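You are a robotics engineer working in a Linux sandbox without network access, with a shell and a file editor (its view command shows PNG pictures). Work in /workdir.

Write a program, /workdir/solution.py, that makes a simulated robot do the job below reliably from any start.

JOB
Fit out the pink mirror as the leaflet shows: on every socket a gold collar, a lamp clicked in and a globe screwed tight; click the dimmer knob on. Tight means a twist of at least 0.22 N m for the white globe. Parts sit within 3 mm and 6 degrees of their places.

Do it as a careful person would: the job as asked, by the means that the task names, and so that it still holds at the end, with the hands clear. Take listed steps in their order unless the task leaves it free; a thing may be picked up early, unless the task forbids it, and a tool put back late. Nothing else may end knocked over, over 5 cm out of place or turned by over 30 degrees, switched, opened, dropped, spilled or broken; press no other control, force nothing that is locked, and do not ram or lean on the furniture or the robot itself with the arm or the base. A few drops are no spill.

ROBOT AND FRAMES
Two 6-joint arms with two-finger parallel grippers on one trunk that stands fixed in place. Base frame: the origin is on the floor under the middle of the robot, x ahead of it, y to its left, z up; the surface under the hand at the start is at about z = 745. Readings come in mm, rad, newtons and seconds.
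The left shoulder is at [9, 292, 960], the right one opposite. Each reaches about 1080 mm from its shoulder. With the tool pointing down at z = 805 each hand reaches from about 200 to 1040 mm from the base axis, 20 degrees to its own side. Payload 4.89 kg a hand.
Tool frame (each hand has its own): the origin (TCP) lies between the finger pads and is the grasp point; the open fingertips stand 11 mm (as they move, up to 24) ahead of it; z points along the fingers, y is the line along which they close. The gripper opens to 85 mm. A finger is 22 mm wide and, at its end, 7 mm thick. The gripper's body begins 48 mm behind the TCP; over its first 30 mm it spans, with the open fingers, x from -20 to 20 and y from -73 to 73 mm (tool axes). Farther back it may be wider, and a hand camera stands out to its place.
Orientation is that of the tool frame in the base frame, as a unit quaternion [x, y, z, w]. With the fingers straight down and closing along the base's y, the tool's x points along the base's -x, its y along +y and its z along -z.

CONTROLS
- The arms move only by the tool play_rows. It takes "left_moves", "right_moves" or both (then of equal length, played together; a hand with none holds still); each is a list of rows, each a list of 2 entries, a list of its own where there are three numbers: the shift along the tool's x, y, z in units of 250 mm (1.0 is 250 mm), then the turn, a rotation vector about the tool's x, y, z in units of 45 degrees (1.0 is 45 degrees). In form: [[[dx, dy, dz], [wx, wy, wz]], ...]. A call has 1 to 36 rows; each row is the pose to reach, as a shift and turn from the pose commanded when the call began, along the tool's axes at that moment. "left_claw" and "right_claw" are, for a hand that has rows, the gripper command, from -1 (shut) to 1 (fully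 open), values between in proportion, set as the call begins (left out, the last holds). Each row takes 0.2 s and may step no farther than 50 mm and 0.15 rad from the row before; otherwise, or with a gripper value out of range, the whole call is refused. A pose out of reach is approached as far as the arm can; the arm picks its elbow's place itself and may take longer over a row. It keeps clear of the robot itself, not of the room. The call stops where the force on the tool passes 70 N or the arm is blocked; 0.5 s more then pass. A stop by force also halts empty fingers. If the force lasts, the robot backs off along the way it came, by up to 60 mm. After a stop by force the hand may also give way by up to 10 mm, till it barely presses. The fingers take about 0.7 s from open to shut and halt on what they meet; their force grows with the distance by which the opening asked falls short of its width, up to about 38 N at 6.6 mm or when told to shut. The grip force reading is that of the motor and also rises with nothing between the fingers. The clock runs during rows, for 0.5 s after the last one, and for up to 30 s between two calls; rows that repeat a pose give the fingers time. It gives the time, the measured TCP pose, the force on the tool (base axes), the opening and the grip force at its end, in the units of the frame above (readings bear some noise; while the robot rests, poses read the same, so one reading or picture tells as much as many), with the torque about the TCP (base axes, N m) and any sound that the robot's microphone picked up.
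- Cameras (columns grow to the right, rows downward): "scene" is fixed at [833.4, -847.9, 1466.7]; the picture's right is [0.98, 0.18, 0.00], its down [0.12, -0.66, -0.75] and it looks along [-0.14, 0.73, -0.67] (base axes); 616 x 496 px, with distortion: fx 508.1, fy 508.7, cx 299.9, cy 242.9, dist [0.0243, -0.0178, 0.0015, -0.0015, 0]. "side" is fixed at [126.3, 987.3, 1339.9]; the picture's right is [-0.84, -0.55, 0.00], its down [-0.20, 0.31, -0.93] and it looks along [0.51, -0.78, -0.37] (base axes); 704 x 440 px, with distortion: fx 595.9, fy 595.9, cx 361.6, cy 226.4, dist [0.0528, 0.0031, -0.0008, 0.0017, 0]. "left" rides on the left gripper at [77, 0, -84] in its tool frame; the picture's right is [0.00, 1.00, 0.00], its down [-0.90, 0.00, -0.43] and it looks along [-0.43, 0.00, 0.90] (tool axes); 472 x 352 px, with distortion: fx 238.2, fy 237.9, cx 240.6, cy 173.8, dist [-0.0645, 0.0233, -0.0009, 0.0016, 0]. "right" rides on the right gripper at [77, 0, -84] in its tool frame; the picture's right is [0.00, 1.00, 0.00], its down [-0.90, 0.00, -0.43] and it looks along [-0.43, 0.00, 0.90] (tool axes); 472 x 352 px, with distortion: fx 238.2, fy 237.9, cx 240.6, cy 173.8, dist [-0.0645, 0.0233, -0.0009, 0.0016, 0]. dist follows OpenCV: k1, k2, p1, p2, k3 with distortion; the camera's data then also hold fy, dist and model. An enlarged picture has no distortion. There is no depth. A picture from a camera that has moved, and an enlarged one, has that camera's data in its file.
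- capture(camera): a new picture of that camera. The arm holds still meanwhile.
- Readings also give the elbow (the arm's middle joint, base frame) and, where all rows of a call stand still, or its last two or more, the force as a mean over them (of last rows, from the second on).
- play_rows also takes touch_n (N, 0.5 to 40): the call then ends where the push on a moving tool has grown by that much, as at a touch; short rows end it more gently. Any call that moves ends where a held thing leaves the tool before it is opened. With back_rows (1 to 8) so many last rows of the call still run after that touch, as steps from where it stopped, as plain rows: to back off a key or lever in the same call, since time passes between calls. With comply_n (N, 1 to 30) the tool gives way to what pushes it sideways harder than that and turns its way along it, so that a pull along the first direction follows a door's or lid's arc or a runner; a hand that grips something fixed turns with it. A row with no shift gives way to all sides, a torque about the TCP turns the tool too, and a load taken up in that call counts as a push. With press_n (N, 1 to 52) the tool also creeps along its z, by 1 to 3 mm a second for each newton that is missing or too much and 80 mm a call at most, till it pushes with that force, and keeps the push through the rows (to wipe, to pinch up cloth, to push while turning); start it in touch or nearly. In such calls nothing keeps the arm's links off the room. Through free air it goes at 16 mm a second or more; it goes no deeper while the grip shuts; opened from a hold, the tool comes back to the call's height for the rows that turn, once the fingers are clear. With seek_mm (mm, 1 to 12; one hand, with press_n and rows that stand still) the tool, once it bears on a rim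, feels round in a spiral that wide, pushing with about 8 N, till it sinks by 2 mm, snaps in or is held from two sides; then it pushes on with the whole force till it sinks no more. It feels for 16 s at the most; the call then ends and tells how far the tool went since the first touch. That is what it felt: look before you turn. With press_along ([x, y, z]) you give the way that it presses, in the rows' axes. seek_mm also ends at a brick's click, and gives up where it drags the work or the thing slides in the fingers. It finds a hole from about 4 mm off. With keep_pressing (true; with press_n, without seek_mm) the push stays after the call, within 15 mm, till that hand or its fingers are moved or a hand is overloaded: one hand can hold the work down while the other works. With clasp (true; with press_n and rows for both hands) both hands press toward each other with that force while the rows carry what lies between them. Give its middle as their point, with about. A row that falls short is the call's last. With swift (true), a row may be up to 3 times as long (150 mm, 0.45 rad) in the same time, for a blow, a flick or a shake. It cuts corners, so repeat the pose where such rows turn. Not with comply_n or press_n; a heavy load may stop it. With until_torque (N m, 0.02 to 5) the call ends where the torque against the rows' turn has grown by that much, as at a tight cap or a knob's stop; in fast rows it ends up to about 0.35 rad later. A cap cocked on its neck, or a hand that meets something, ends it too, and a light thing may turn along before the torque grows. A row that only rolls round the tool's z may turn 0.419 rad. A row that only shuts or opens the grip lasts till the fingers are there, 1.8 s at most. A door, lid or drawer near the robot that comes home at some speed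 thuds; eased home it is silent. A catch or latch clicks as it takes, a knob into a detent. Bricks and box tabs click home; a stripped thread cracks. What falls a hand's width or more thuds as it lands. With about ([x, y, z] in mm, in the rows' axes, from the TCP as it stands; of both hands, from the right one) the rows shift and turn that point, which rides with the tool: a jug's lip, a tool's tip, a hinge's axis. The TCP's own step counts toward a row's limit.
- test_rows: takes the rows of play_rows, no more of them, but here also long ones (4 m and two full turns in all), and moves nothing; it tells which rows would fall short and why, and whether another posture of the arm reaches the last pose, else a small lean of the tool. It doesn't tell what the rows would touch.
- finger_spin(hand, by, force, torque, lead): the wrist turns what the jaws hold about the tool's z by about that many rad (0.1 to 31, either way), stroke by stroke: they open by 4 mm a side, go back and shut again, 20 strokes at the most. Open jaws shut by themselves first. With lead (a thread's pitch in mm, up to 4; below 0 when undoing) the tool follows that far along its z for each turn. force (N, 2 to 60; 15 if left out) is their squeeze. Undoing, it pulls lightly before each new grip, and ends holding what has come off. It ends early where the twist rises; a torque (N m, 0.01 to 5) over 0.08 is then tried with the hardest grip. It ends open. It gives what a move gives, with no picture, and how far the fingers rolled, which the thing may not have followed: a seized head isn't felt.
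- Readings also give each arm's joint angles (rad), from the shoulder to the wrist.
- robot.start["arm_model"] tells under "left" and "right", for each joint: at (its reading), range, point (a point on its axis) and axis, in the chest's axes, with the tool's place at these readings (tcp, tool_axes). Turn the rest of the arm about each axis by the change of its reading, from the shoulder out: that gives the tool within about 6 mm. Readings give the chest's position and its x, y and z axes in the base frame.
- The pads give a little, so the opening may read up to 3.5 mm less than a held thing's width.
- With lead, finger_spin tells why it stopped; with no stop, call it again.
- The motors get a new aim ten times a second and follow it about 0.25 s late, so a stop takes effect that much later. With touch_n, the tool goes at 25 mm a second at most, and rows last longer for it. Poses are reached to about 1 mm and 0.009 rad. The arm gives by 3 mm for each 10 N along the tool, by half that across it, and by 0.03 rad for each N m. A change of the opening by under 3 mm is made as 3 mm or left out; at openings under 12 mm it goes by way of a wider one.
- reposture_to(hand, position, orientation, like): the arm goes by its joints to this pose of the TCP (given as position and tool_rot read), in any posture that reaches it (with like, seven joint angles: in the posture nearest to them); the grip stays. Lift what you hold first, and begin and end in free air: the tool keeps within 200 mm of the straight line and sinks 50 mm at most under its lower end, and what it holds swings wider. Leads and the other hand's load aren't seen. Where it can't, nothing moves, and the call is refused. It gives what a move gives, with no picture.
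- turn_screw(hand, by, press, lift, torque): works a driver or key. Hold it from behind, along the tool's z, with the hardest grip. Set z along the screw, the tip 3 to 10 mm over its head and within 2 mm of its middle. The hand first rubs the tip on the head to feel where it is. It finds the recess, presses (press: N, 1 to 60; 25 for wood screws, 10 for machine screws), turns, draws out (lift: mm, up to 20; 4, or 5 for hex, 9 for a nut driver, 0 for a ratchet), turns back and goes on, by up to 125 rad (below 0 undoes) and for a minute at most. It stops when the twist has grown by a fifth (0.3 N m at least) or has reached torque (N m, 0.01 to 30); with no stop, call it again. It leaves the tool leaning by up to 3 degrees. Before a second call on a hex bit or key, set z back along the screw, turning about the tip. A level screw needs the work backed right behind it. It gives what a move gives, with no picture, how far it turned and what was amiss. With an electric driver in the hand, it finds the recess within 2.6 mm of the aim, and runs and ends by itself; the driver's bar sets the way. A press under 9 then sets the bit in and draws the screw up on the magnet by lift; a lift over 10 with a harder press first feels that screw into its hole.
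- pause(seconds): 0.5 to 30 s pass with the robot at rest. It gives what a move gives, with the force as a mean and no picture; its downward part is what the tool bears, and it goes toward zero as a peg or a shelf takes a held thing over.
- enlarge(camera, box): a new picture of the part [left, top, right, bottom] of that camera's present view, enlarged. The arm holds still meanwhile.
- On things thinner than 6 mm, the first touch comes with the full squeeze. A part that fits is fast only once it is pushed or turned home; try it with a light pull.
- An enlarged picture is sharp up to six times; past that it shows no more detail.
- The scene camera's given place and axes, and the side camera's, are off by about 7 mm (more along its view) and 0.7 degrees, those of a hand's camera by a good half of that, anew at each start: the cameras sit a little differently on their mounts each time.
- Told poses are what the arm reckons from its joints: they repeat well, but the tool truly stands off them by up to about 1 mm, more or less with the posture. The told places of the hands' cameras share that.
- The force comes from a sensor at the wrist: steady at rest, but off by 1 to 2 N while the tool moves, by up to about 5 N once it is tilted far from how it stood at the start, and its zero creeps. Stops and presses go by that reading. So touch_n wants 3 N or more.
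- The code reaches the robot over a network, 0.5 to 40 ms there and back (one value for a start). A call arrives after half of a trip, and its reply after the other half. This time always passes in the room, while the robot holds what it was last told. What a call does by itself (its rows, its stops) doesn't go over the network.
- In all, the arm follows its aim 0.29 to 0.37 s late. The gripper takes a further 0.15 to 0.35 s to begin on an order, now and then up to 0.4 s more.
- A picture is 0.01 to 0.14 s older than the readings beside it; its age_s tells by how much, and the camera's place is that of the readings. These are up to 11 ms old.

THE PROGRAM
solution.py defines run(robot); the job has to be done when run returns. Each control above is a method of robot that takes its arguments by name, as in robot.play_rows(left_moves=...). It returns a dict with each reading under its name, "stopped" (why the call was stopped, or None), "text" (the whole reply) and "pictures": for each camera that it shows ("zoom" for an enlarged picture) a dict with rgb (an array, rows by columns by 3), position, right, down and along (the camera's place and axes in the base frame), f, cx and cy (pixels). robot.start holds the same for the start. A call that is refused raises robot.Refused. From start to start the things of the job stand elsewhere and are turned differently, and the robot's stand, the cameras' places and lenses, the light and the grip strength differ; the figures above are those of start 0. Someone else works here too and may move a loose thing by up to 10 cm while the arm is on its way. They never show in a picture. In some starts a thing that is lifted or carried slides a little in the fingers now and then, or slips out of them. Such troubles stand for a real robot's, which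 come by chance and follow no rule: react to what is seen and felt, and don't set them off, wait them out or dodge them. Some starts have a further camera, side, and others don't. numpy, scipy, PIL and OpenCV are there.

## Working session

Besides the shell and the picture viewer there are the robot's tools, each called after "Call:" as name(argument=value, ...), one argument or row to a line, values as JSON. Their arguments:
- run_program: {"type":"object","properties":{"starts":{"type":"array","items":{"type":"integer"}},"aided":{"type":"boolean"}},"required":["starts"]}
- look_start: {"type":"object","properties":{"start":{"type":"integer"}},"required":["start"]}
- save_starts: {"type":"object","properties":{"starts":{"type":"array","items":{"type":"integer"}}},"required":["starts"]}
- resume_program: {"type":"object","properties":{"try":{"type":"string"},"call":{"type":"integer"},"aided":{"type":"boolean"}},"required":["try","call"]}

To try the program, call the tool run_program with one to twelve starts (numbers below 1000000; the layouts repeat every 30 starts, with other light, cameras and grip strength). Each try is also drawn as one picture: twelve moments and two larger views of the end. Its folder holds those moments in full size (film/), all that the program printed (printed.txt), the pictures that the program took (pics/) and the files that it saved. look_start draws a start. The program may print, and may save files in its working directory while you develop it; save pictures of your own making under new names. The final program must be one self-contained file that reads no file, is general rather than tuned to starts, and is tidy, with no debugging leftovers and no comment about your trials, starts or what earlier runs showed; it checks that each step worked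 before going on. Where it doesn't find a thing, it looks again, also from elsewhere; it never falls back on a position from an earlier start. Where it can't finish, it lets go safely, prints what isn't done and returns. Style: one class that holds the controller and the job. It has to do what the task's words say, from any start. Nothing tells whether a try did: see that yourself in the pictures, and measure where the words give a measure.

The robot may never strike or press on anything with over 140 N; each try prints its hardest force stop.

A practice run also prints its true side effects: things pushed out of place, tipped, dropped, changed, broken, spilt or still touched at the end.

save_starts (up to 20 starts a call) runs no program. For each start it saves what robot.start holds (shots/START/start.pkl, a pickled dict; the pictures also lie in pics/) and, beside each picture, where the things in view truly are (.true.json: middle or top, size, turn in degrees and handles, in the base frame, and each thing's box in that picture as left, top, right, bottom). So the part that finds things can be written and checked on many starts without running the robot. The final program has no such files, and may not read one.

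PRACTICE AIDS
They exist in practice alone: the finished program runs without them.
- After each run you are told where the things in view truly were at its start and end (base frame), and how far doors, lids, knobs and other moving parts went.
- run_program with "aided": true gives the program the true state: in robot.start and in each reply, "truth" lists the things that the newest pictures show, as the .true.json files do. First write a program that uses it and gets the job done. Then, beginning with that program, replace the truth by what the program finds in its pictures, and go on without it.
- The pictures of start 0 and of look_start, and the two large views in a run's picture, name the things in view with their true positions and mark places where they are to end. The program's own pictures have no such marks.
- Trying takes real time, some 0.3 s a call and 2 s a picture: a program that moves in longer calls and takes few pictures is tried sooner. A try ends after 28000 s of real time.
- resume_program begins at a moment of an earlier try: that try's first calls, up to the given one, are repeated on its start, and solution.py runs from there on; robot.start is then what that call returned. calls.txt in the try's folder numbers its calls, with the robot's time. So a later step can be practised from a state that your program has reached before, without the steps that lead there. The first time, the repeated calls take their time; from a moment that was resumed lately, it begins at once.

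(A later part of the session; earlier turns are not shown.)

View /workdir/v/b.png

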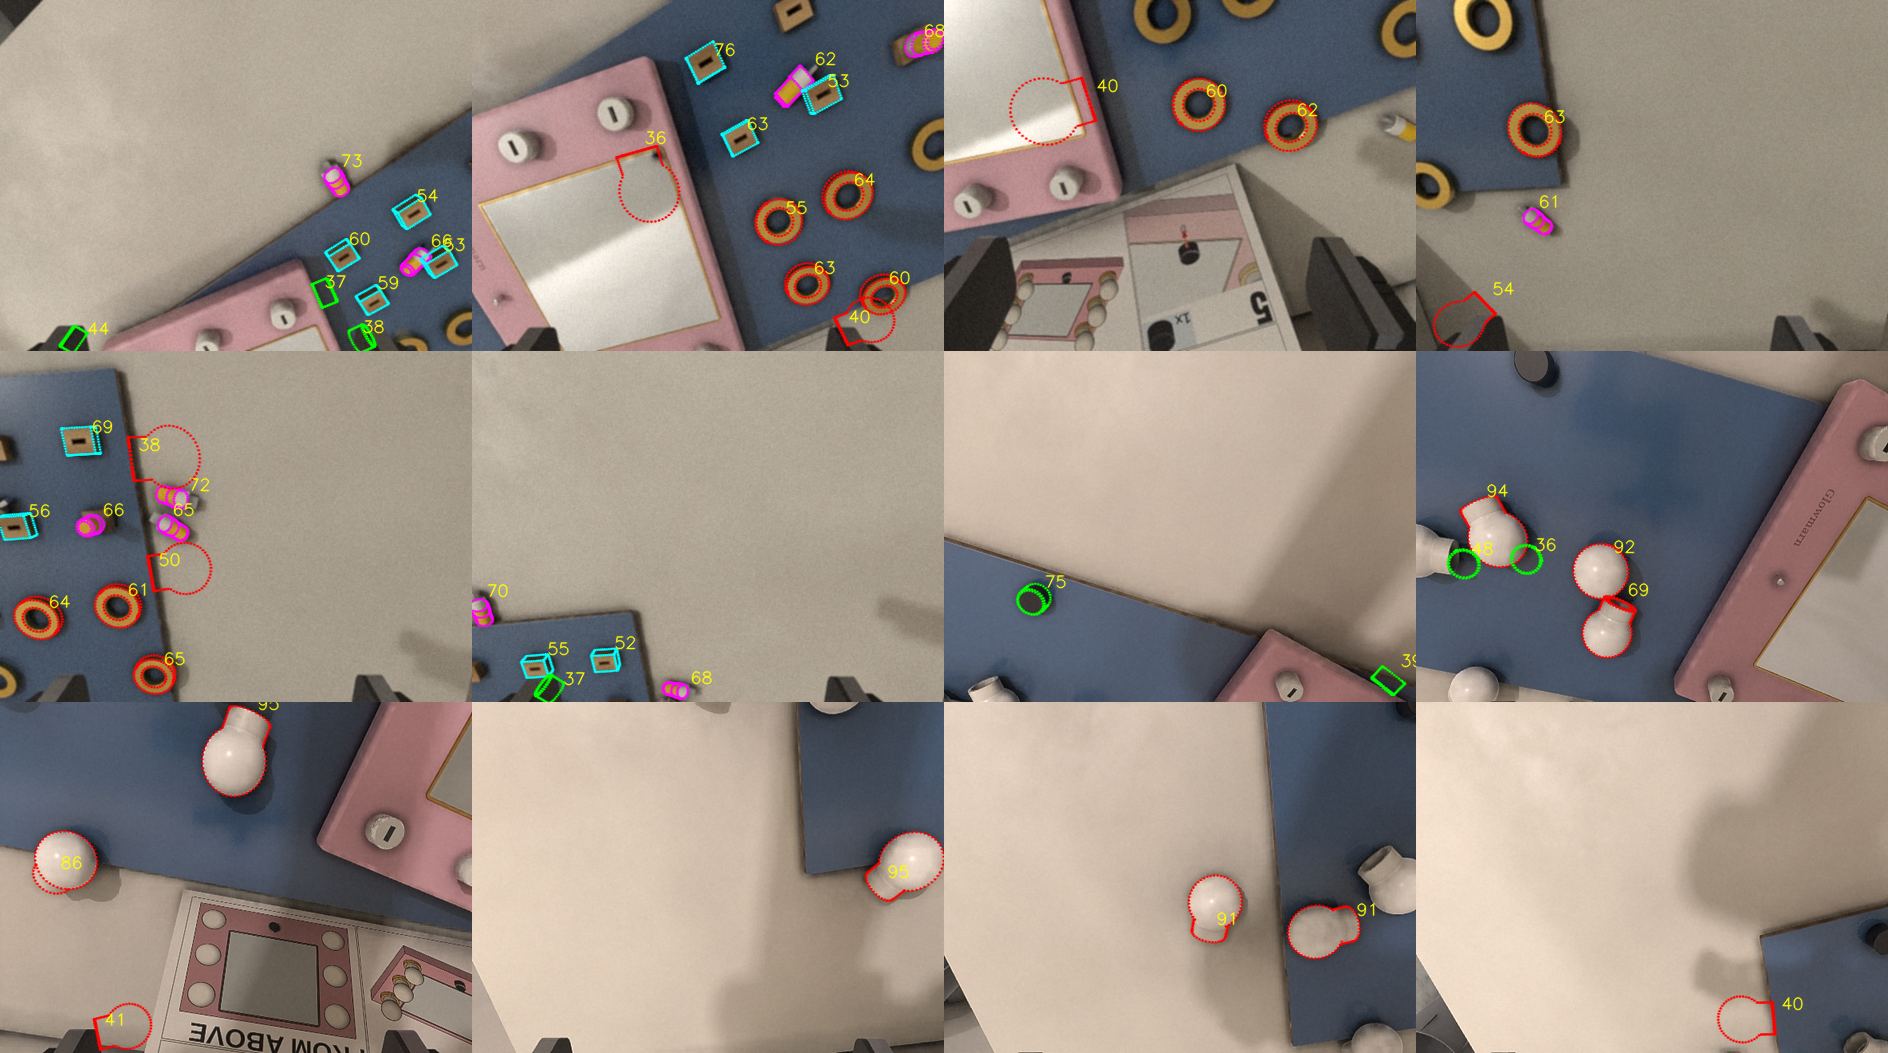

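View /workdir/v/a.png

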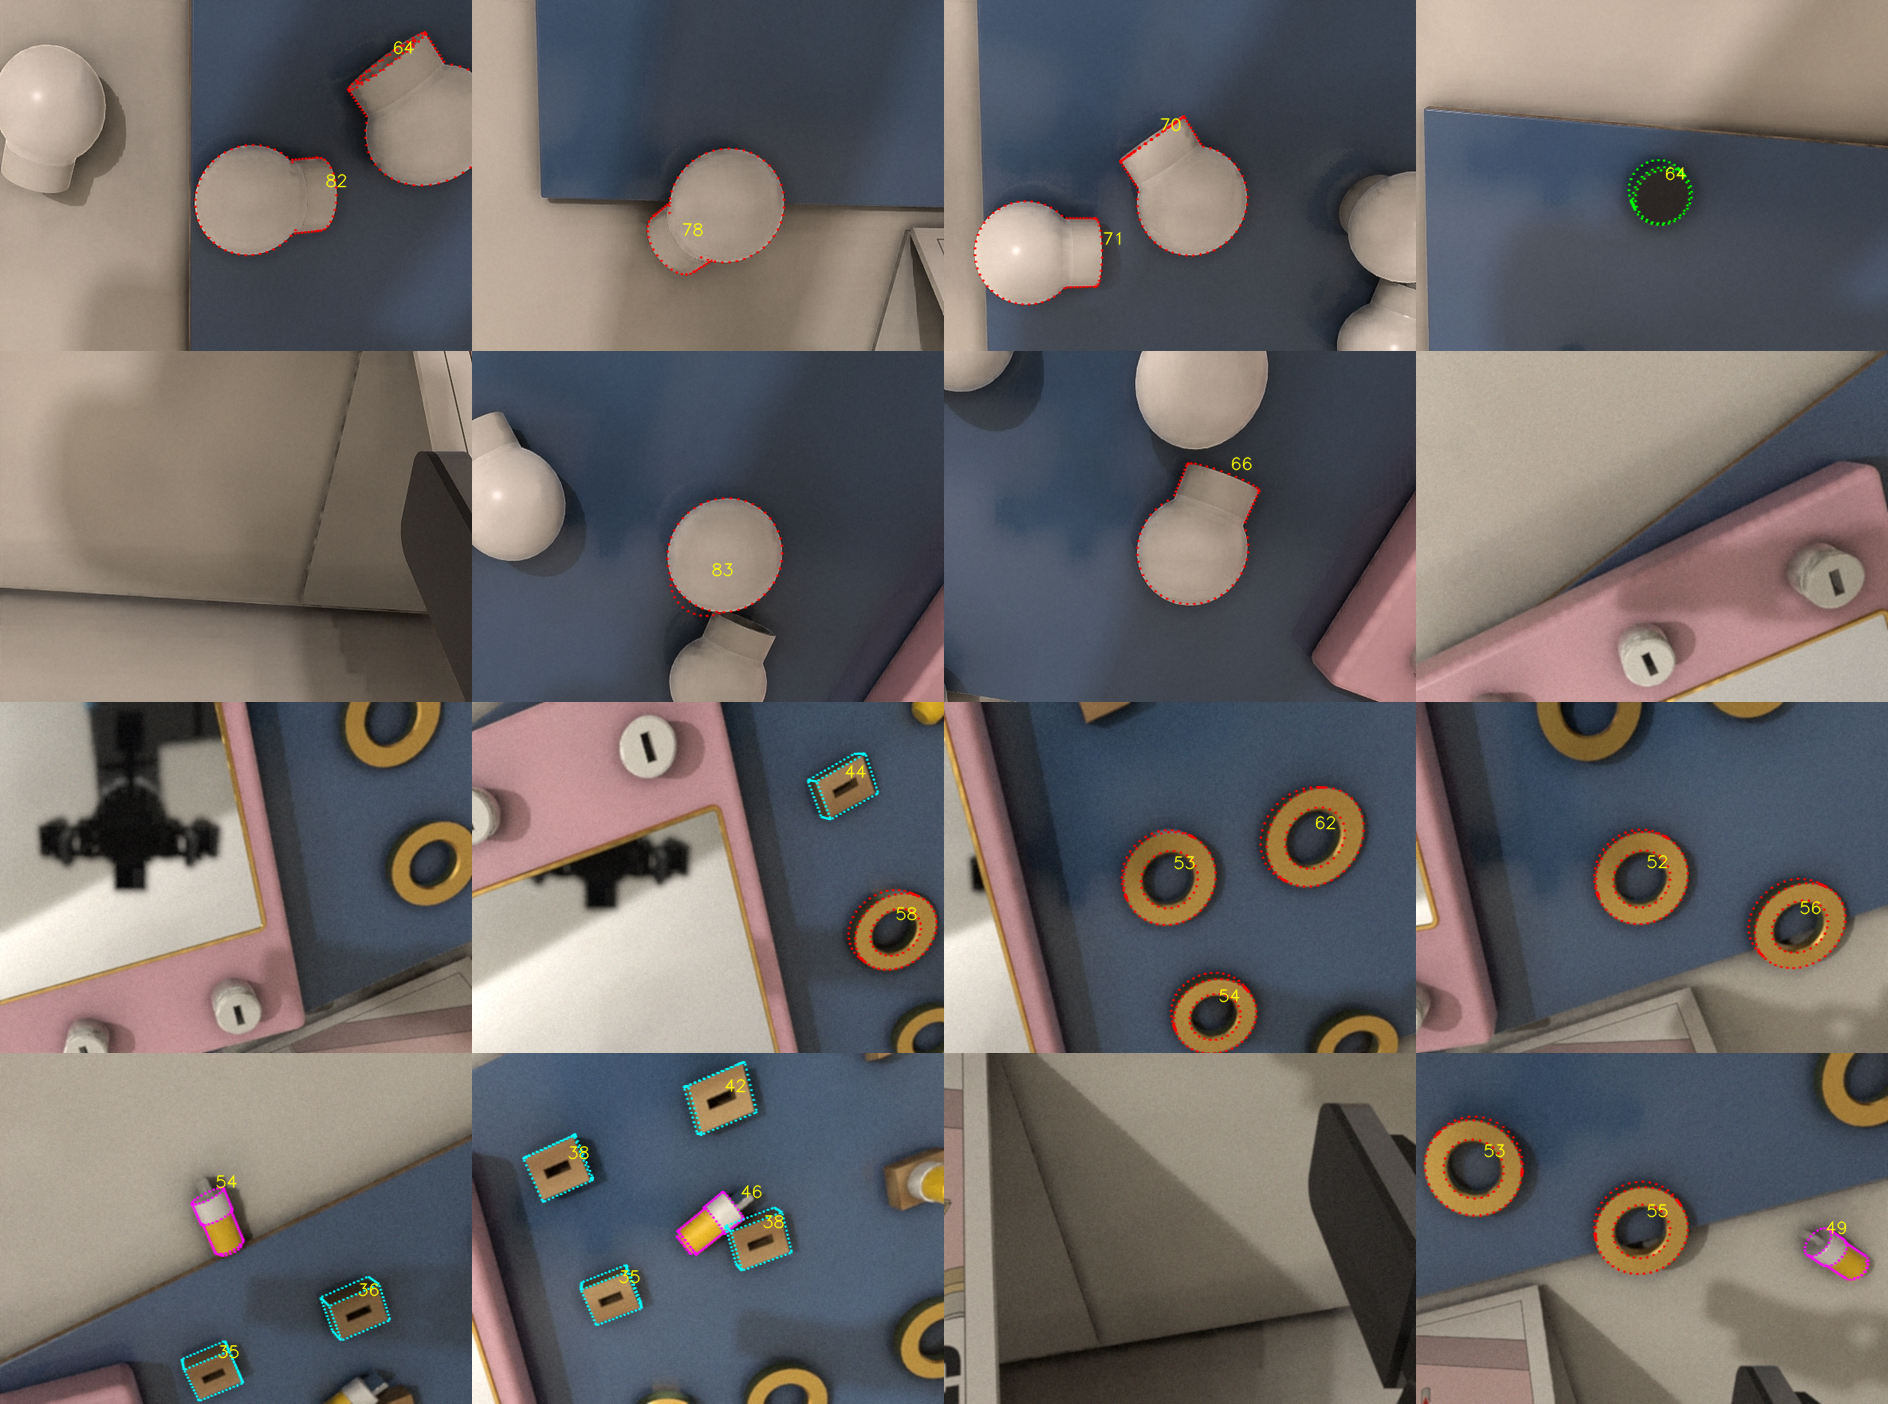

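```bash
cd /workdir; ls; cat build.py; cat src/c_run.py src/dev.py src/d_survey.py
```

```text
__pycache__
base_explore.py
build.py
fix0_left.npy
fix0_right.npy
gb.pkl
mont.py
pics
runs
shots
solution.py
src
st.py
start0
t_det.py
t_det0.py
tr.py
v
x_base.py
x_cal.py
x_exp.py
x_m1.py
x_vis.py
import sys
parts=['a_head','b_job']+sys.argv[1:]
open('/workdir/solution.py','w').write(''.join(open(f'/workdir/src/{p}.py').read() for p in parts))


def run(robot):
    MirrorFitter(robot).work()


# ================================================================ DEV ONLY
import pickle, time, copy, sys
np.set_printoptions(precision=1, suppress=True, linewidth=200)
class Spy:
    def __init__(s, robot):
        s.r = robot; s.start = robot.start; s.Refused = robot.Refused; s.n = 0; s.t = 0; s.real = 0; s.truth = robot.start.get('truth'); s.log = open('log.txt', 'w', buffering=1)
    def __getattr__(s, name):
        def f(**kw):
            t0 = time.time(); r = getattr(s.r, name)(**kw); s.n += 1; s.real += time.time() - t0
            s.t = r.get('t', s.t); s.truth = r.get('truth', s.truth)
            if name not in ('enlarge', 'capture'):
                h = 'left' if 'left_moves' in kw or kw.get('hand') == 'left' else 'right'
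                extra = [l for l in r['text'].split('\n') if l != r['stopped'] and not l.startswith(('t:', 'left_', 'right_', 'chest', 'left joints', 'right joints'))]
                s.log.write('   #%d t%.1f r%.1f %s %s n%d %s p%s F%s T%s w%s q6 %.2f %s %s\n' % (s.n, s.t, time.time() - t0, name[:5], h[0], len(kw.get(h + '_moves', [])), {k: v if not isinstance(v, float) else round(v, 2) for k, v in kw.items() if 'moves' not in k} or '', r[h + '_position'], r[h + '_wrist_force'], r[h + '_torque'], r[h + '_width'], r[h + '_joint angles'][6], r['stopped'] or '', extra or ''))
            return r
        return f

class Dev(MirrorFitter):
    def take_stock(s, views, centre, half):
        s.rec.append(dict(pics=[v.picture for v in views], hand=s.lasthand, centre=centre, half=half))
        super().take_stock(views, centre, half)
    def look(s, hand, *a):
        s.lasthand = hand; return super().look(hand, *a)
def run(robot):
    T0 = time.time(); spy = Spy(robot); j = Dev(spy); j.rec = []
    try:
        V = j.get_bearings(); over = [v.picture for v in V]; print('coarse', j.mirror.p, np.degrees(bearing(j.mirror.R[:, 0])))
        for h in HANDS:
            j.calibrate(h); print(h, j.arms[h].mount[:3], np.degrees(j.arms[h].mount[3:]), j.level, j.mirror.p, np.degrees(bearing(j.mirror.R[:, 0])))
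        j.find_mat([develop(place_camera(v.picture, j.arms[h].mount), j.arms[h].white) for h, v in zip(HANDS, V)])
        print('mat', j.mat.p, j.mat.half, np.degrees(bearing(j.mat.R[:, 0])), 't', spy.t, 'real', time.time() - T0)
        j.survey(); print({k: sum(t.kind == k for t in j.things) for k in SHAPES}, 't', spy.t, 'real', time.time() - T0)
        done = []
        for t in sorted([t for t in j.things if t.kind != 'holder'], key=lambda t: t.core[1]):
            if all(apart(t.core, d) > 50 for d in done):
                j.close_up('left' if t.core[1] > j.mat.p[1] else 'right', t.core); done.append(t.core)
        print({k: sum(t.kind == k for t in j.things) for k in SHAPES}, 't', spy.t, 'real', time.time() - T0, 'in calls', spy.real)
    finally:
        pickle.dump(dict(rec=j.rec, over=over, arms=j.arms, level=j.level, mat=j.mat, mirror=j.mirror, things=j.things, start={k: v for k, v in robot.start.items()}), open('data.pkl', 'wb'))
```

```bash
cd /workdir; cat src/a_head.py
```

```text
"""Fit out the pink vanity mirror: six collars, six lamps, six globes, then the knob.

Things are found by fitting their known outlines to pictures from the hand cameras. A part that
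stands is picked from above and fitted by the same hand. One that lies is picked by one hand and
passed to the other, which then holds it along its axis. One that is out of reach, or lies
awkwardly, is first set down on a free spot. Lengths are in mm and angles in rad.
"""
from types import SimpleNamespace as Record

import cv2
import numpy as np
from scipy import ndimage
from scipy.optimize import least_squares
from scipy.spatial.transform import Rotation

HANDS = ("left", "right")
OTHER = {"left": "right", "right": "left"}
SIDE = {"left": 1.0, "right": -1.0}
UP = np.array([0.0, 0.0, 1.0])

# Heights over the top of the mat.
TABLE, FACE, SOCKET_TOP, TRAVEL = -9.0, 30.0, 50.0, 156.0
# In the mirror's axes: the tops of the six sockets and of the dimmer's shaft.
POSTS = np.array([(x, y, SOCKET_TOP) for x in (78, 0, -78) for y in (115, -115)] + [(-85, 0, 42)])
PLACES = {"collar": range(6), "lamp": range(6), "globe": range(6), "knob": [6]}
PITCH = 2.0  # of the globes' thread
TIGHT = 0.33  # N m, safely over the 0.22 that is asked for


# ---------------------------------------------------------------- geometry

def unit(v):
    v = np.asarray(v, float)
    return v / np.maximum(np.linalg.norm(v, axis=-1, keepdims=True), 1e-9)


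def rot(vector):
    return Rotation.from_rotvec(vector).as_matrix()


def rotvec(matrix):
    return Rotation.from_matrix(matrix).as_rotvec()


def angle(a, b):
    return np.arccos(np.clip(unit(a) @ unit(b), -1, 1))


def swing(a, b):
    """The shortest rotation vector that takes direction a to direction b."""
    return unit(np.cross(a, b)) * angle(a, b)


def frame(z, x):
    """Axes with this z, and with x as near to the given one as can be."""
    z = unit(z)
    y = unit(np.cross(z, x))
    return np.column_stack([np.cross(y, z), y, z])


def heading(yaw):
    return np.stack([np.cos(yaw), np.sin(yaw), 0 * yaw], -1)


def bearing(v):
    return np.arctan2(v[1], v[0])


def apart(a, b):
    """Distance as seen from above."""
    return np.linalg.norm(np.asarray(a)[..., :2] - np.asarray(b)[..., :2], axis=-1)


def turns(count):
    return np.arange(count) * 2 * np.pi / count


def spin(by):
    return rot(UP * by)


def circle(radius, height, count):
    return heading(turns(count)) * radius + UP * height


def lattice(xs, ys, z=0.0):
    x, y = np.meshgrid(xs, ys, indexing="ij")
    return np.stack([x, y, np.full(x.shape, z)], -1).astype(float)


def placed(pose, local):
    """A point given in the axes of a pose, in the axes that the pose is given in."""
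    return pose.p + local @ pose.R.T


def compose(outer, inner):
    return Record(p=placed(outer, inner.p), R=outer.R @ inner.R)


def relative(outer, pose):
    return Record(p=(pose.p - outer.p) @ outer.R, R=outer.R.T @ pose.R)


def within(points, plate, margin=0.0):
    """Whether the points lie over a rectangular plate (p, R, half sizes)."""
    local = (points - plate.p) @ plate.R
    return (np.abs(local[..., :2]) < plate.half + margin).all(-1)


# ---------------------------------------------------------------- shapes

def rectangle(x0, x1, y0, y1, z):
    corners = [(x0, y0, z), (x1, y0, z), (x1, y1, z), (x0, y1, z)]
    return list(zip(corners, corners[1:] + corners[:1]))


def model(gap, rings=(), drums=(), ball=None, block=None, lines=(), bore=0.0, **facts):
    """A rigid shape round its z axis, with sample points on its edges.

    rings are (height, radius), drums (bottom, top, radius), ball (height, radius), block
    (bottom, top, half length, half width) and lines pairs of end points.
    """
    lines = list(lines)
    if block:
        low, high, a, b = block
        bottom, top = rectangle(-a, a, -b, b, low), rectangle(-a, a, -b, b, high)
        lines += bottom + top + [(u[0], v[0]) for u, v in zip(bottom, top)]
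    points, tangents = [], []
    for height, radius in rings:
        ring = circle(radius, height, int(2 * np.pi * radius / gap))
        points.append(ring)
        tangents.append(unit(np.cross(UP, ring)))
    for start, end in np.array(lines, float):
        count = int(2 * np.linalg.norm(end - start) / gap) + 1
        points.append(start + np.outer((np.arange(count) + 0.5) / count, end - start))
        tangents.append(np.tile(unit(end - start), (count, 1)))
    walls = [(height, radius, side) for low, high, radius in drums
             for height in np.arange(low + gap / 4, high, gap / 2) for side in (1, -1)]
    return Record(points=np.vstack(points), tangents=np.vstack(tangents), drums=drums, ball=ball,
                  walls=np.reshape(walls, (-1, 3)), block=block, bore=bore, **facts)


def inside(shape, points, slack=0.15):
    x, y, height = np.moveaxis(points, -1, 0)
    radius = np.hypot(x, y)
    hit = np.zeros(height.shape, bool)
    for low, high, outer in shape.drums:
        hit |= ((height > low + slack) & (height < high - slack) & (radius < outer - slack)
                & (radius >= shape.bore))
    if shape.ball:
        hit |= np.hypot(radius, height - shape.ball[0]) < shape.ball[1] - slack
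    if shape.block:
        low, high, a, b = shape.block
        hit |= ((height > low + slack) & (height < high - slack) & (np.abs(x) < a - slack)
                & (np.abs(y) < b - slack))
    return hit


def outline(shape, eyes):
    """Edge points, their tangents and which of them show, for each eye in the shape's axes."""
    height, radius, side = shape.walls.T
    across = np.maximum(np.hypot(eyes[:, :1], eyes[:, 1:2]), radius)
    grazing = heading(np.arctan2(eyes[:, 1:2], eyes[:, :1]) + side * np.arccos(radius / across))
    points = [np.tile(shape.points, (len(eyes), 1, 1)),
              grazing * radius[:, None] + UP * height[:, None]]
    tangents = [np.tile(shape.tangents, (len(eyes), 1, 1)), 0 * grazing + UP]
    if shape.ball:
        centre, radius = UP * shape.ball[0], shape.ball[1]
        sight = eyes[:, None] - centre
        sine = radius / np.linalg.norm(sight, axis=-1, keepdims=True)
        sight = unit(sight)
        u = unit(np.cross(sight, [0.8, 0.55, 0.25]))
        spokes = np.cos(turns(48))[:, None] * u + np.sin(turns(48))[:, None] * np.cross(sight, u)
        points.append(centre + radius * (spokes * np.sqrt(1 - sine ** 2) + sight * sine))
        tangents.append(np.cross(sight, spokes))
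    points = np.concatenate(points, 1)
    steps = np.array([0, 1, 2.5, 5, 8, 12, 18, 26])[:, None]
    sight_lines = points[:, :, None] + unit(eyes[:, None] - points)[:, :, None] * steps
    return points, np.concatenate(tangents, 1), ~inside(shape, sight_lines).any(-1)


# A part's origin is the middle of the face that it sits on. core is the height of the point by
# which it is spotted, spots are points that show its tint, and poses are the ways that it rests
# as (tilt of its axis in degrees, number of headings to try, height of the core).
LAMP_BODY = dict(rings=[(0, 7.5), (10, 7.5), (25.2, 6.8), (27, 5)],
                 drums=[(0, 10, 7.5), (10, 25.2, 6.8)], core=18.0, tint="yellow",
                 spots=np.outer([13, 18, 23], UP))
SHAPES = {
    "collar": model(3.0, rings=[(9, 20.5), (9, 12.7), (0, 20.5)], drums=[(0, 9, 20.5)], bore=11.5,
                    core=6.0, tint="gold", spots=circle(16.5, 9, 10),
                    poses=[(0, 1, 6), (20, 8, 7)]),
    "lamp": model(2.0, **LAMP_BODY, poses=[(93, 16, 7), (120, 12, 7), (65, 12, 12), (0, 1, 30)]),
    "globe": model(3.0, rings=[(0, 15.3), (0, 11.5)], drums=[(0, 15, 15.3)], ball=(30.5, 22.5),
                   core=30.5, tint="white", spots=circle(10, 30.5, 6),
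                   poses=[(82, 18, 22), (112, 12, 20), (55, 12, 24), (0, 1, 30.5)]),
    "knob": model(2.5, rings=[(0, 12.5), (14.8, 12.5), (15.8, 11.5)], drums=[(0, 14.8, 12.5)],
                  core=8.0, tint="black", spots=circle(7, 8, 6),
                  poses=[(0, 1, 8), (25, 8, 8), (90, 12, 12.5)]),
    "holder": model(4.0, block=(0, 12, 9.5, 11.5), core=10.0, tint="brown",
                    spots=lattice([-7, 7], [-9, 0, 9], 12).reshape(-1, 3), poses=[(0, 4, 10)]),
}
BLADED_LAMP = model(2.0, **LAMP_BODY, block=(-8, 0, 5, 1.4))
SOCKET = model(1.5, rings=[(0, 9.8), (-1, 10.7)], drums=[(-8, -1, 10.7)],
               lines=2 * rectangle(-1.92, 1.92, -5.4, 5.4, 0), tint="white", spots=circle(7.5, 0, 8))
SHAFT = model(0.8, rings=[(0, 2), (-1, 3)], drums=[(-11, -1, 3)], tint=None)
GLASS = model(12.0, lines=rectangle(-58, 100, -82, 82, FACE + 2), tint=None)


def skin(shape):
    """Points all over a shape's surface."""
    drums, parts = list(shape.drums), []
    if shape.ball:
        centre, radius = shape.ball
        drums += [(centre + radius * np.cos(a), centre + radius * np.cos(a), radius * np.sin(a))
                  for a in np.arange(0.05, np.pi, 1.2 / radius)]
    for low, high, radius in drums:
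        parts += [circle(radius, height, int(6 * radius) + 1) for height in np.arange(low, high + 0.5)]
        parts += [circle(r, height, int(6 * r) + 1) for height in (low, high) if high > low
                  for r in np.arange(shape.bore, radius)]
    if shape.block:
        _, high, a, b = shape.block
        parts.append(lattice(np.arange(-a, a + 0.5), np.arange(-b, b + 0.5), high).reshape(-1, 3))
    return np.vstack(parts)


SKINS = {kind: skin(shape) for kind, shape in SHAPES.items()}
SKINS["lamp"] = np.vstack([SKINS["lamp"]] + [circle(4, -height, 20) for height in range(9)])
RADIUS = {"collar": 20.5, "lamp": 7.5, "globe": 22.5, "knob": 12.5, "holder": 10.0}


# ---------------------------------------------------------------- grips

def fingertip(width):
    """How far the fingertips stand ahead of the TCP at this opening."""
    return np.interp(width, [15, 30, 45, 60, 85], [24.3, 23.6, 22.1, 19.0, 10.9])


def hand_outline(width, opening):
    """Points on the side of the hand that leads, as it shuts from an opening to a width."""
    tip, pad = fingertip(width), np.linspace(-11, 11, 7)
    finger = [lattice(pad, np.linspace(width / 2 + 1, opening / 2 + 7.5, 6), tip),
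              lattice(pad, opening / 2 + np.array([4, 10.5, 14]), fingertip(opening) - 5),
              lattice([-11, 11], opening / 2 + np.array([0, 7, 14]), tip - 20),
              lattice([-14, 0, 14], opening / 2 + np.array([18, 25, 33]), tip - 40),
              lattice([-20, 0, 20], [0, 20, 40, 60, 73], -48),
              lattice([-58, 60, 80, 105], [0, 24], -60),
              lattice([-60, 0, 60], [0, 60], -150)]
    half = np.vstack([points.reshape(-1, 3) for points in finger])
    return np.vstack([half, half * [1, -1, 1]])


def ways_to_grip(kind, axis):
    """Every grip worth weighing for a part whose axis points this way.

    A grip's use is "fit" if the part can go onto the mirror as held, "pass" if the other hand can
    take it over along its axis, and "shift" if it only serves to move the part elsewhere. Its
    offset leads from the part's origin to the TCP.
    """
    grips = []

    def add(use, R, point, width, depths, cost):
        lean = np.degrees(angle(R[:, 2], -UP))
        for shallower, depth in enumerate(depths):
            for play, tightness in ((13, 0), (6, 2)):
                grips.append(Record(use=use, R=R, width=width, opening=width + play,
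                                    offset=point + R[:, 2] * (depth - fingertip(width)),
                                    cost=cost + 0.06 * lean + 1.5 * shallower + tightness))

    leans = [rot([0, lean, 0]) for lean in np.radians([0, 12, -12, 24, -24, 36, -36])]
    if axis[2] > 0.75:
        width, depths = {"collar": (41, (-1.3, -3, -4.5)), "knob": (25, (-3, -6, -9)),
                         "lamp": (13.5, (-13,)), "globe": (44, (-17.8,))}[kind]
        for direction in heading(turns(24)):
            add("fit", frame(-axis, direction), 0 * axis, width, depths, 0)
            for lean in leans[:5]:
                R = frame(-UP, direction) @ lean
                if abs(R[:, 1] @ axis) < 0.15 and kind != "lamp":
                    add("shift", R, axis * max(0, -depths[0] - 3), width,
                        [depth + max(0, -depths[0] - 3) for depth in depths], 1)
        return grips
    width, depths, heights, skews = {
        "collar": (41, (8, 4), (4.5,), (0,)), "knob": (25, (10, 6), (-5, 8), (0,)),
        "lamp": (15, (6.2, 4.2, 2.2), (0, 6, 12, 20, 27, -5), (0, 10, -10)),
        "globe": (44, (14, 9, 5), (30.5,), (0, 12, -12, 24, -24, 35, -35))}[kind]
    for skew in skews:
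        for way in (-1, 1):
            for lean in leans:
                R = spin(np.radians(skew)) @ frame(-UP, way * axis) @ lean
                spread = np.degrees(angle(R[:, 2], -axis))
                for height in heights:
                    passes = way < 0 and height == heights[0] and 80 < spread < 122 and abs(skew) < 30
                    add("pass" if passes and kind != "collar" else "shift", R, axis * height, width,
                        depths, 0.06 * abs(skew) + 0.04 * abs(spread - 94))
    if kind == "lamp" and abs(axis[2]) < 0.3:
        for way in (-1, 1):
            R = frame(-UP, way * np.cross(UP, axis))
            for aside in (0, 6, -6):
                add("shift", R, axis * 9.5 + R[:, 0] * aside, 35, depths[:2], 3 + abs(aside) / 6)
    return grips


# ---------------------------------------------------------------- pictures

def place_camera(picture, mount):
    """The camera of a picture, corrected for how it sits on its mount (shift and turn)."""
    u, _, vt = np.linalg.svd(np.column_stack([picture[k] for k in ("right", "down", "along")]))
    return Record(eye=np.asarray(picture["position"]) + u @ vt @ mount[:3],
                  axes=u @ vt @ rot(mount[3:]), focus=picture["f"],
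                  centre=np.array([picture["cx"], picture["cy"]]), picture=picture)


def table_colour(picture):
    """The colour of the plain, light surfaces that fill most of a wide picture."""
    rgb = picture["rgb"].reshape(-1, 3) + 1.0
    light = rgb[rgb.sum(1) > np.median(rgb.sum(1))]
    return np.median(light / light[:, 1:2], 0) * np.median(light[:, 1])


def develop(view, white):
    """Add to a view the masks of its tints and its edge field (doubled-angle gradient)."""
    blur = np.interp(view.focus, [400, 1400], [0.9, 1.3])
    rgb = cv2.GaussianBlur((view.picture["rgb"] / white).astype(np.float32), (0, 0), blur)
    total = rgb.sum(-1) + 0.1
    red, yellow = (rgb[..., 0] - rgb[..., 1]) / total, (rgb[..., 1] - rgb[..., 2]) / total
    grey = (np.abs(red) < 0.04) & (np.abs(yellow) < 0.045)
    view.tints = {name: mask.astype(np.float32) for name, mask in dict(
        gold=(yellow > 0.12) | ((yellow > 0.04) & (total > 3.8)), yellow=yellow > 0.19,
        brown=(yellow > 0.04) & (yellow < 0.15) & (red > 0.03) & (total < 3.8),
        pink=(red > 0.05) & (yellow < 0.03), blue=red + yellow < -0.08,
        white=grey & (total > 1.2), black=(red + yellow > -0.1) & (yellow < 0.05) & (total < 1.3),
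    ).items()}
    gx, gy = (cv2.Sobel(np.sqrt(rgb), cv2.CV_32F, *order) for order in ((1, 0), (0, 1)))
    noise = 8 * np.median((gx * gx + gy * gy).sum(-1)) + 0.003
    view.edges = np.dstack([(gx * gx - gy * gy).sum(-1), (2 * gx * gy).sum(-1)]) / noise
    view.size = np.array(rgb.shape[1::-1])
    return view


def project(view, points):
    local = (points - view.eye) @ view.axes
    return local[..., :2] / np.maximum(local[..., 2:], 1.0) * view.focus + view.centre


def shows(view, points, border=2):
    pixels = project(view, points)
    return ((pixels > border) & (pixels < view.size - 1 - border)).all(-1)


def sample(image, pixels, kind=cv2.INTER_LINEAR):
    grid = pixels.reshape(len(pixels), -1, 2).astype(np.float32)
    return cv2.remap(image, grid, None, kind).reshape(pixels.shape[:-1] + image.shape[2:])


def edge_evidence(view, pixels, along, kind=cv2.INTER_LINEAR):
    """0 to 1: how clearly an edge runs through the pixels in the direction along."""
    field = sample(view.edges, pixels, kind)
    x, y = np.moveaxis(unit(along), -1, 0)
    energy = 2 * (field[..., 0] * (y * y - x * x) - field[..., 1] * 2 * x * y)
    energy = np.maximum(energy - np.hypot(field[..., 0], field[..., 1]), 0)
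    return energy / (energy + 1)


def roundness(view, centres, radius):
    """How much of the outline of a ball at each centre the picture shows."""
    sight = unit(centres - view.eye)[:, :, None]
    u = unit(np.cross(sight, [1, 0, 0]))
    spokes = np.cos(turns(20))[:, None] * u + np.sin(turns(20))[:, None] * np.cross(sight, u)
    rim = centres[:, :, None] + spokes * radius
    along = project(view, rim + np.cross(sight, spokes)) - project(view, rim)
    return np.max([edge_evidence(view, project(view, rim + spokes * slack), along)
                   for slack in (-1.2, 0, 1.2)], 0).mean(-1)


FLAT = (0.02, 0.02, 1e4, 1e7, 1e7, 2)  # a hold that keeps a thing level and at its height


def fit(shape, views, p, R, reaches, hold=(0.02, 0.02, 0.02, 2, 2, 2)):
    """Pull guessed poses onto the pictures' edges and return the best, with its quality (0 to 1).

    reaches are the search widths of the rounds; hold is how stiffly each guess keeps its place
    along and about x, y and z.
    """
    p, R = np.reshape(p, (-1, 3)), np.reshape(R, (-1, 3, 3))
    moved = np.zeros((len(p), 6))
    for reach in reaches:
        pixel = min(np.linalg.norm(p[0] - view.eye) / view.focus for view in views)
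        reach = max(reach, 2 * pixel)
        steps = np.linspace(-reach, reach, 2 * int(np.clip(reach / pixel, 7, 20)) + 1)
        jacobian, peaks, seen = [], [], []
        for view in views:
            local, tangent, visible = outline(shape, np.einsum("bij,bi->bj", R, view.eye - p))
            arm, tangent = local @ R.transpose(0, 2, 1), tangent @ R.transpose(0, 2, 1)
            points = arm + p[:, None]
            normal = unit(np.cross(tangent, points - view.eye))
            pixels = project(view, points)[:, :, None]
            along = project(view, points + tangent)[:, :, None] - pixels
            across = project(view, points + normal)[:, :, None] - pixels
            evidence = edge_evidence(view, pixels + across * steps[:, None], along, cv2.INTER_CUBIC)
            middle = evidence[..., 1:-1]
            crest = (middle >= evidence[..., :-2]) & (middle > evidence[..., 2:])
            seen.append(visible & shows(view, points))
            peaks.append(middle * crest * seen[-1][..., None])
            jacobian.append(np.concatenate([normal, np.cross(arm, normal)], -1))
        jacobian, peaks, seen = (np.concatenate(each, 1) for each in (jacobian, peaks, seen))
        change = np.zeros((len(p), 6, 1))
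        for width in (0.6, 0.45, 0.35, 0.3):
            pull = peaks * np.exp(-0.5 * ((steps[1:-1] - jacobian @ change) / (width * reach)) ** 2)
            target = (pull @ steps[1:-1] / (pull.sum(-1) + 1e-6))[..., None]
            weighted = (jacobian * pull.max(-1, keepdims=True)).transpose(0, 2, 1)
            change = np.linalg.solve(weighted @ jacobian + np.diag(hold),
                                     weighted @ target - (moved * hold)[..., None])
        moved = moved + change[..., 0]
        p, R = p + change[:, :3, 0], rot(change[:, 3:, 0]) @ R
        quality = pull.max(-1).sum(1) / np.maximum(seen.sum(1), 20)
        tint = np.ones(len(p))
        if shape.tint:
            spots = p[:, None] + shape.spots @ R.transpose(0, 2, 1)
            tint = (sum(sample(view.tints[shape.tint], project(view, spots)).sum(1) for view in views)
                    / np.maximum(sum(shows(view, spots).sum(1) for view in views), 1))
        quality = quality * np.minimum(1, 0.2 + tint)
        best = np.argsort(-(quality - 0.25) * seen.sum(1))[:len(p) // 3 + 1]
        p, R, moved, quality = p[best], R[best], moved[best], quality[best]
    return Record(p=p[0], R=R[0], quality=quality[0])


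def scatter(pose, shifts, rotations=((0, 0, 0),)):
    """Guesses round a pose: every shift with every turn."""
    return (np.repeat(pose.p + np.reshape(shifts, (-1, 3)), len(rotations), 0),
            np.tile(rot(rotations) @ pose.R, (np.size(shifts) // 3, 1, 1)))


def square(half, count):
    return lattice(*[np.linspace(-half, half, count)] * 2)


def mosaic(views, ground, tint):
    """The share of the views in which each point of the ground has this tint."""
    return (sum(sample(view.tints[tint], project(view, ground)) for view in views)
            / np.maximum(sum(shows(view, ground, 0) for view in views), 1)).astype(np.float32)


def guesses(shape, view, point, floor):
    """The poses in which a thing might rest on a floor, seen in the direction of this point."""
    places, axes = [], []
    for tilt, count, height in shape.poses:
        core = view.eye + (point - view.eye) * (floor + height - view.eye[2]) / (point - view.eye)[2]
        for yaw in turns(count) / (2 if shape.block else 1):
            axes.append(spin(yaw) @ rot([0, np.radians(tilt), 0]))
            places.append(core - axes[-1][:, 2] * shape.core)
    return np.array(places), np.array(axes)


def spot(kind, view, ground, step):
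    """Points of a lattice over the ground at which a thing of this kind seems to lie."""
    shape = SHAPES[kind]
    points = ground + UP * shape.poses[0][2]
    tint = sample(view.tints[shape.tint], project(view, points))
    radius = apart(lattice(*[np.arange(-12, 13) * step] * 2), UP)
    inner, outer, needed = {"collar": (12, 20, 0.55), "lamp": (0, 5.5, 0.6), "globe": (0, 16, 0.8),
                            "knob": (0, 10, 0.8), "holder": (0, 9, 0.55)}[kind]
    patch = (radius >= inner) & (radius <= outer)
    response = cv2.filter2D(tint, -1, patch / patch.sum(), borderType=cv2.BORDER_CONSTANT)
    likely = response > needed
    if kind == "globe":
        response = roundness(view, points, shape.ball[1])
        likely &= response > 0.3
    response = ndimage.gaussian_filter(response, 0.6 if kind == "globe" else 1.5)
    peaks = likely & (response == ndimage.maximum_filter(response, int(1.6 * outer / step) | 1))
    return points[peaks][np.argsort(-response[peaks])]
```

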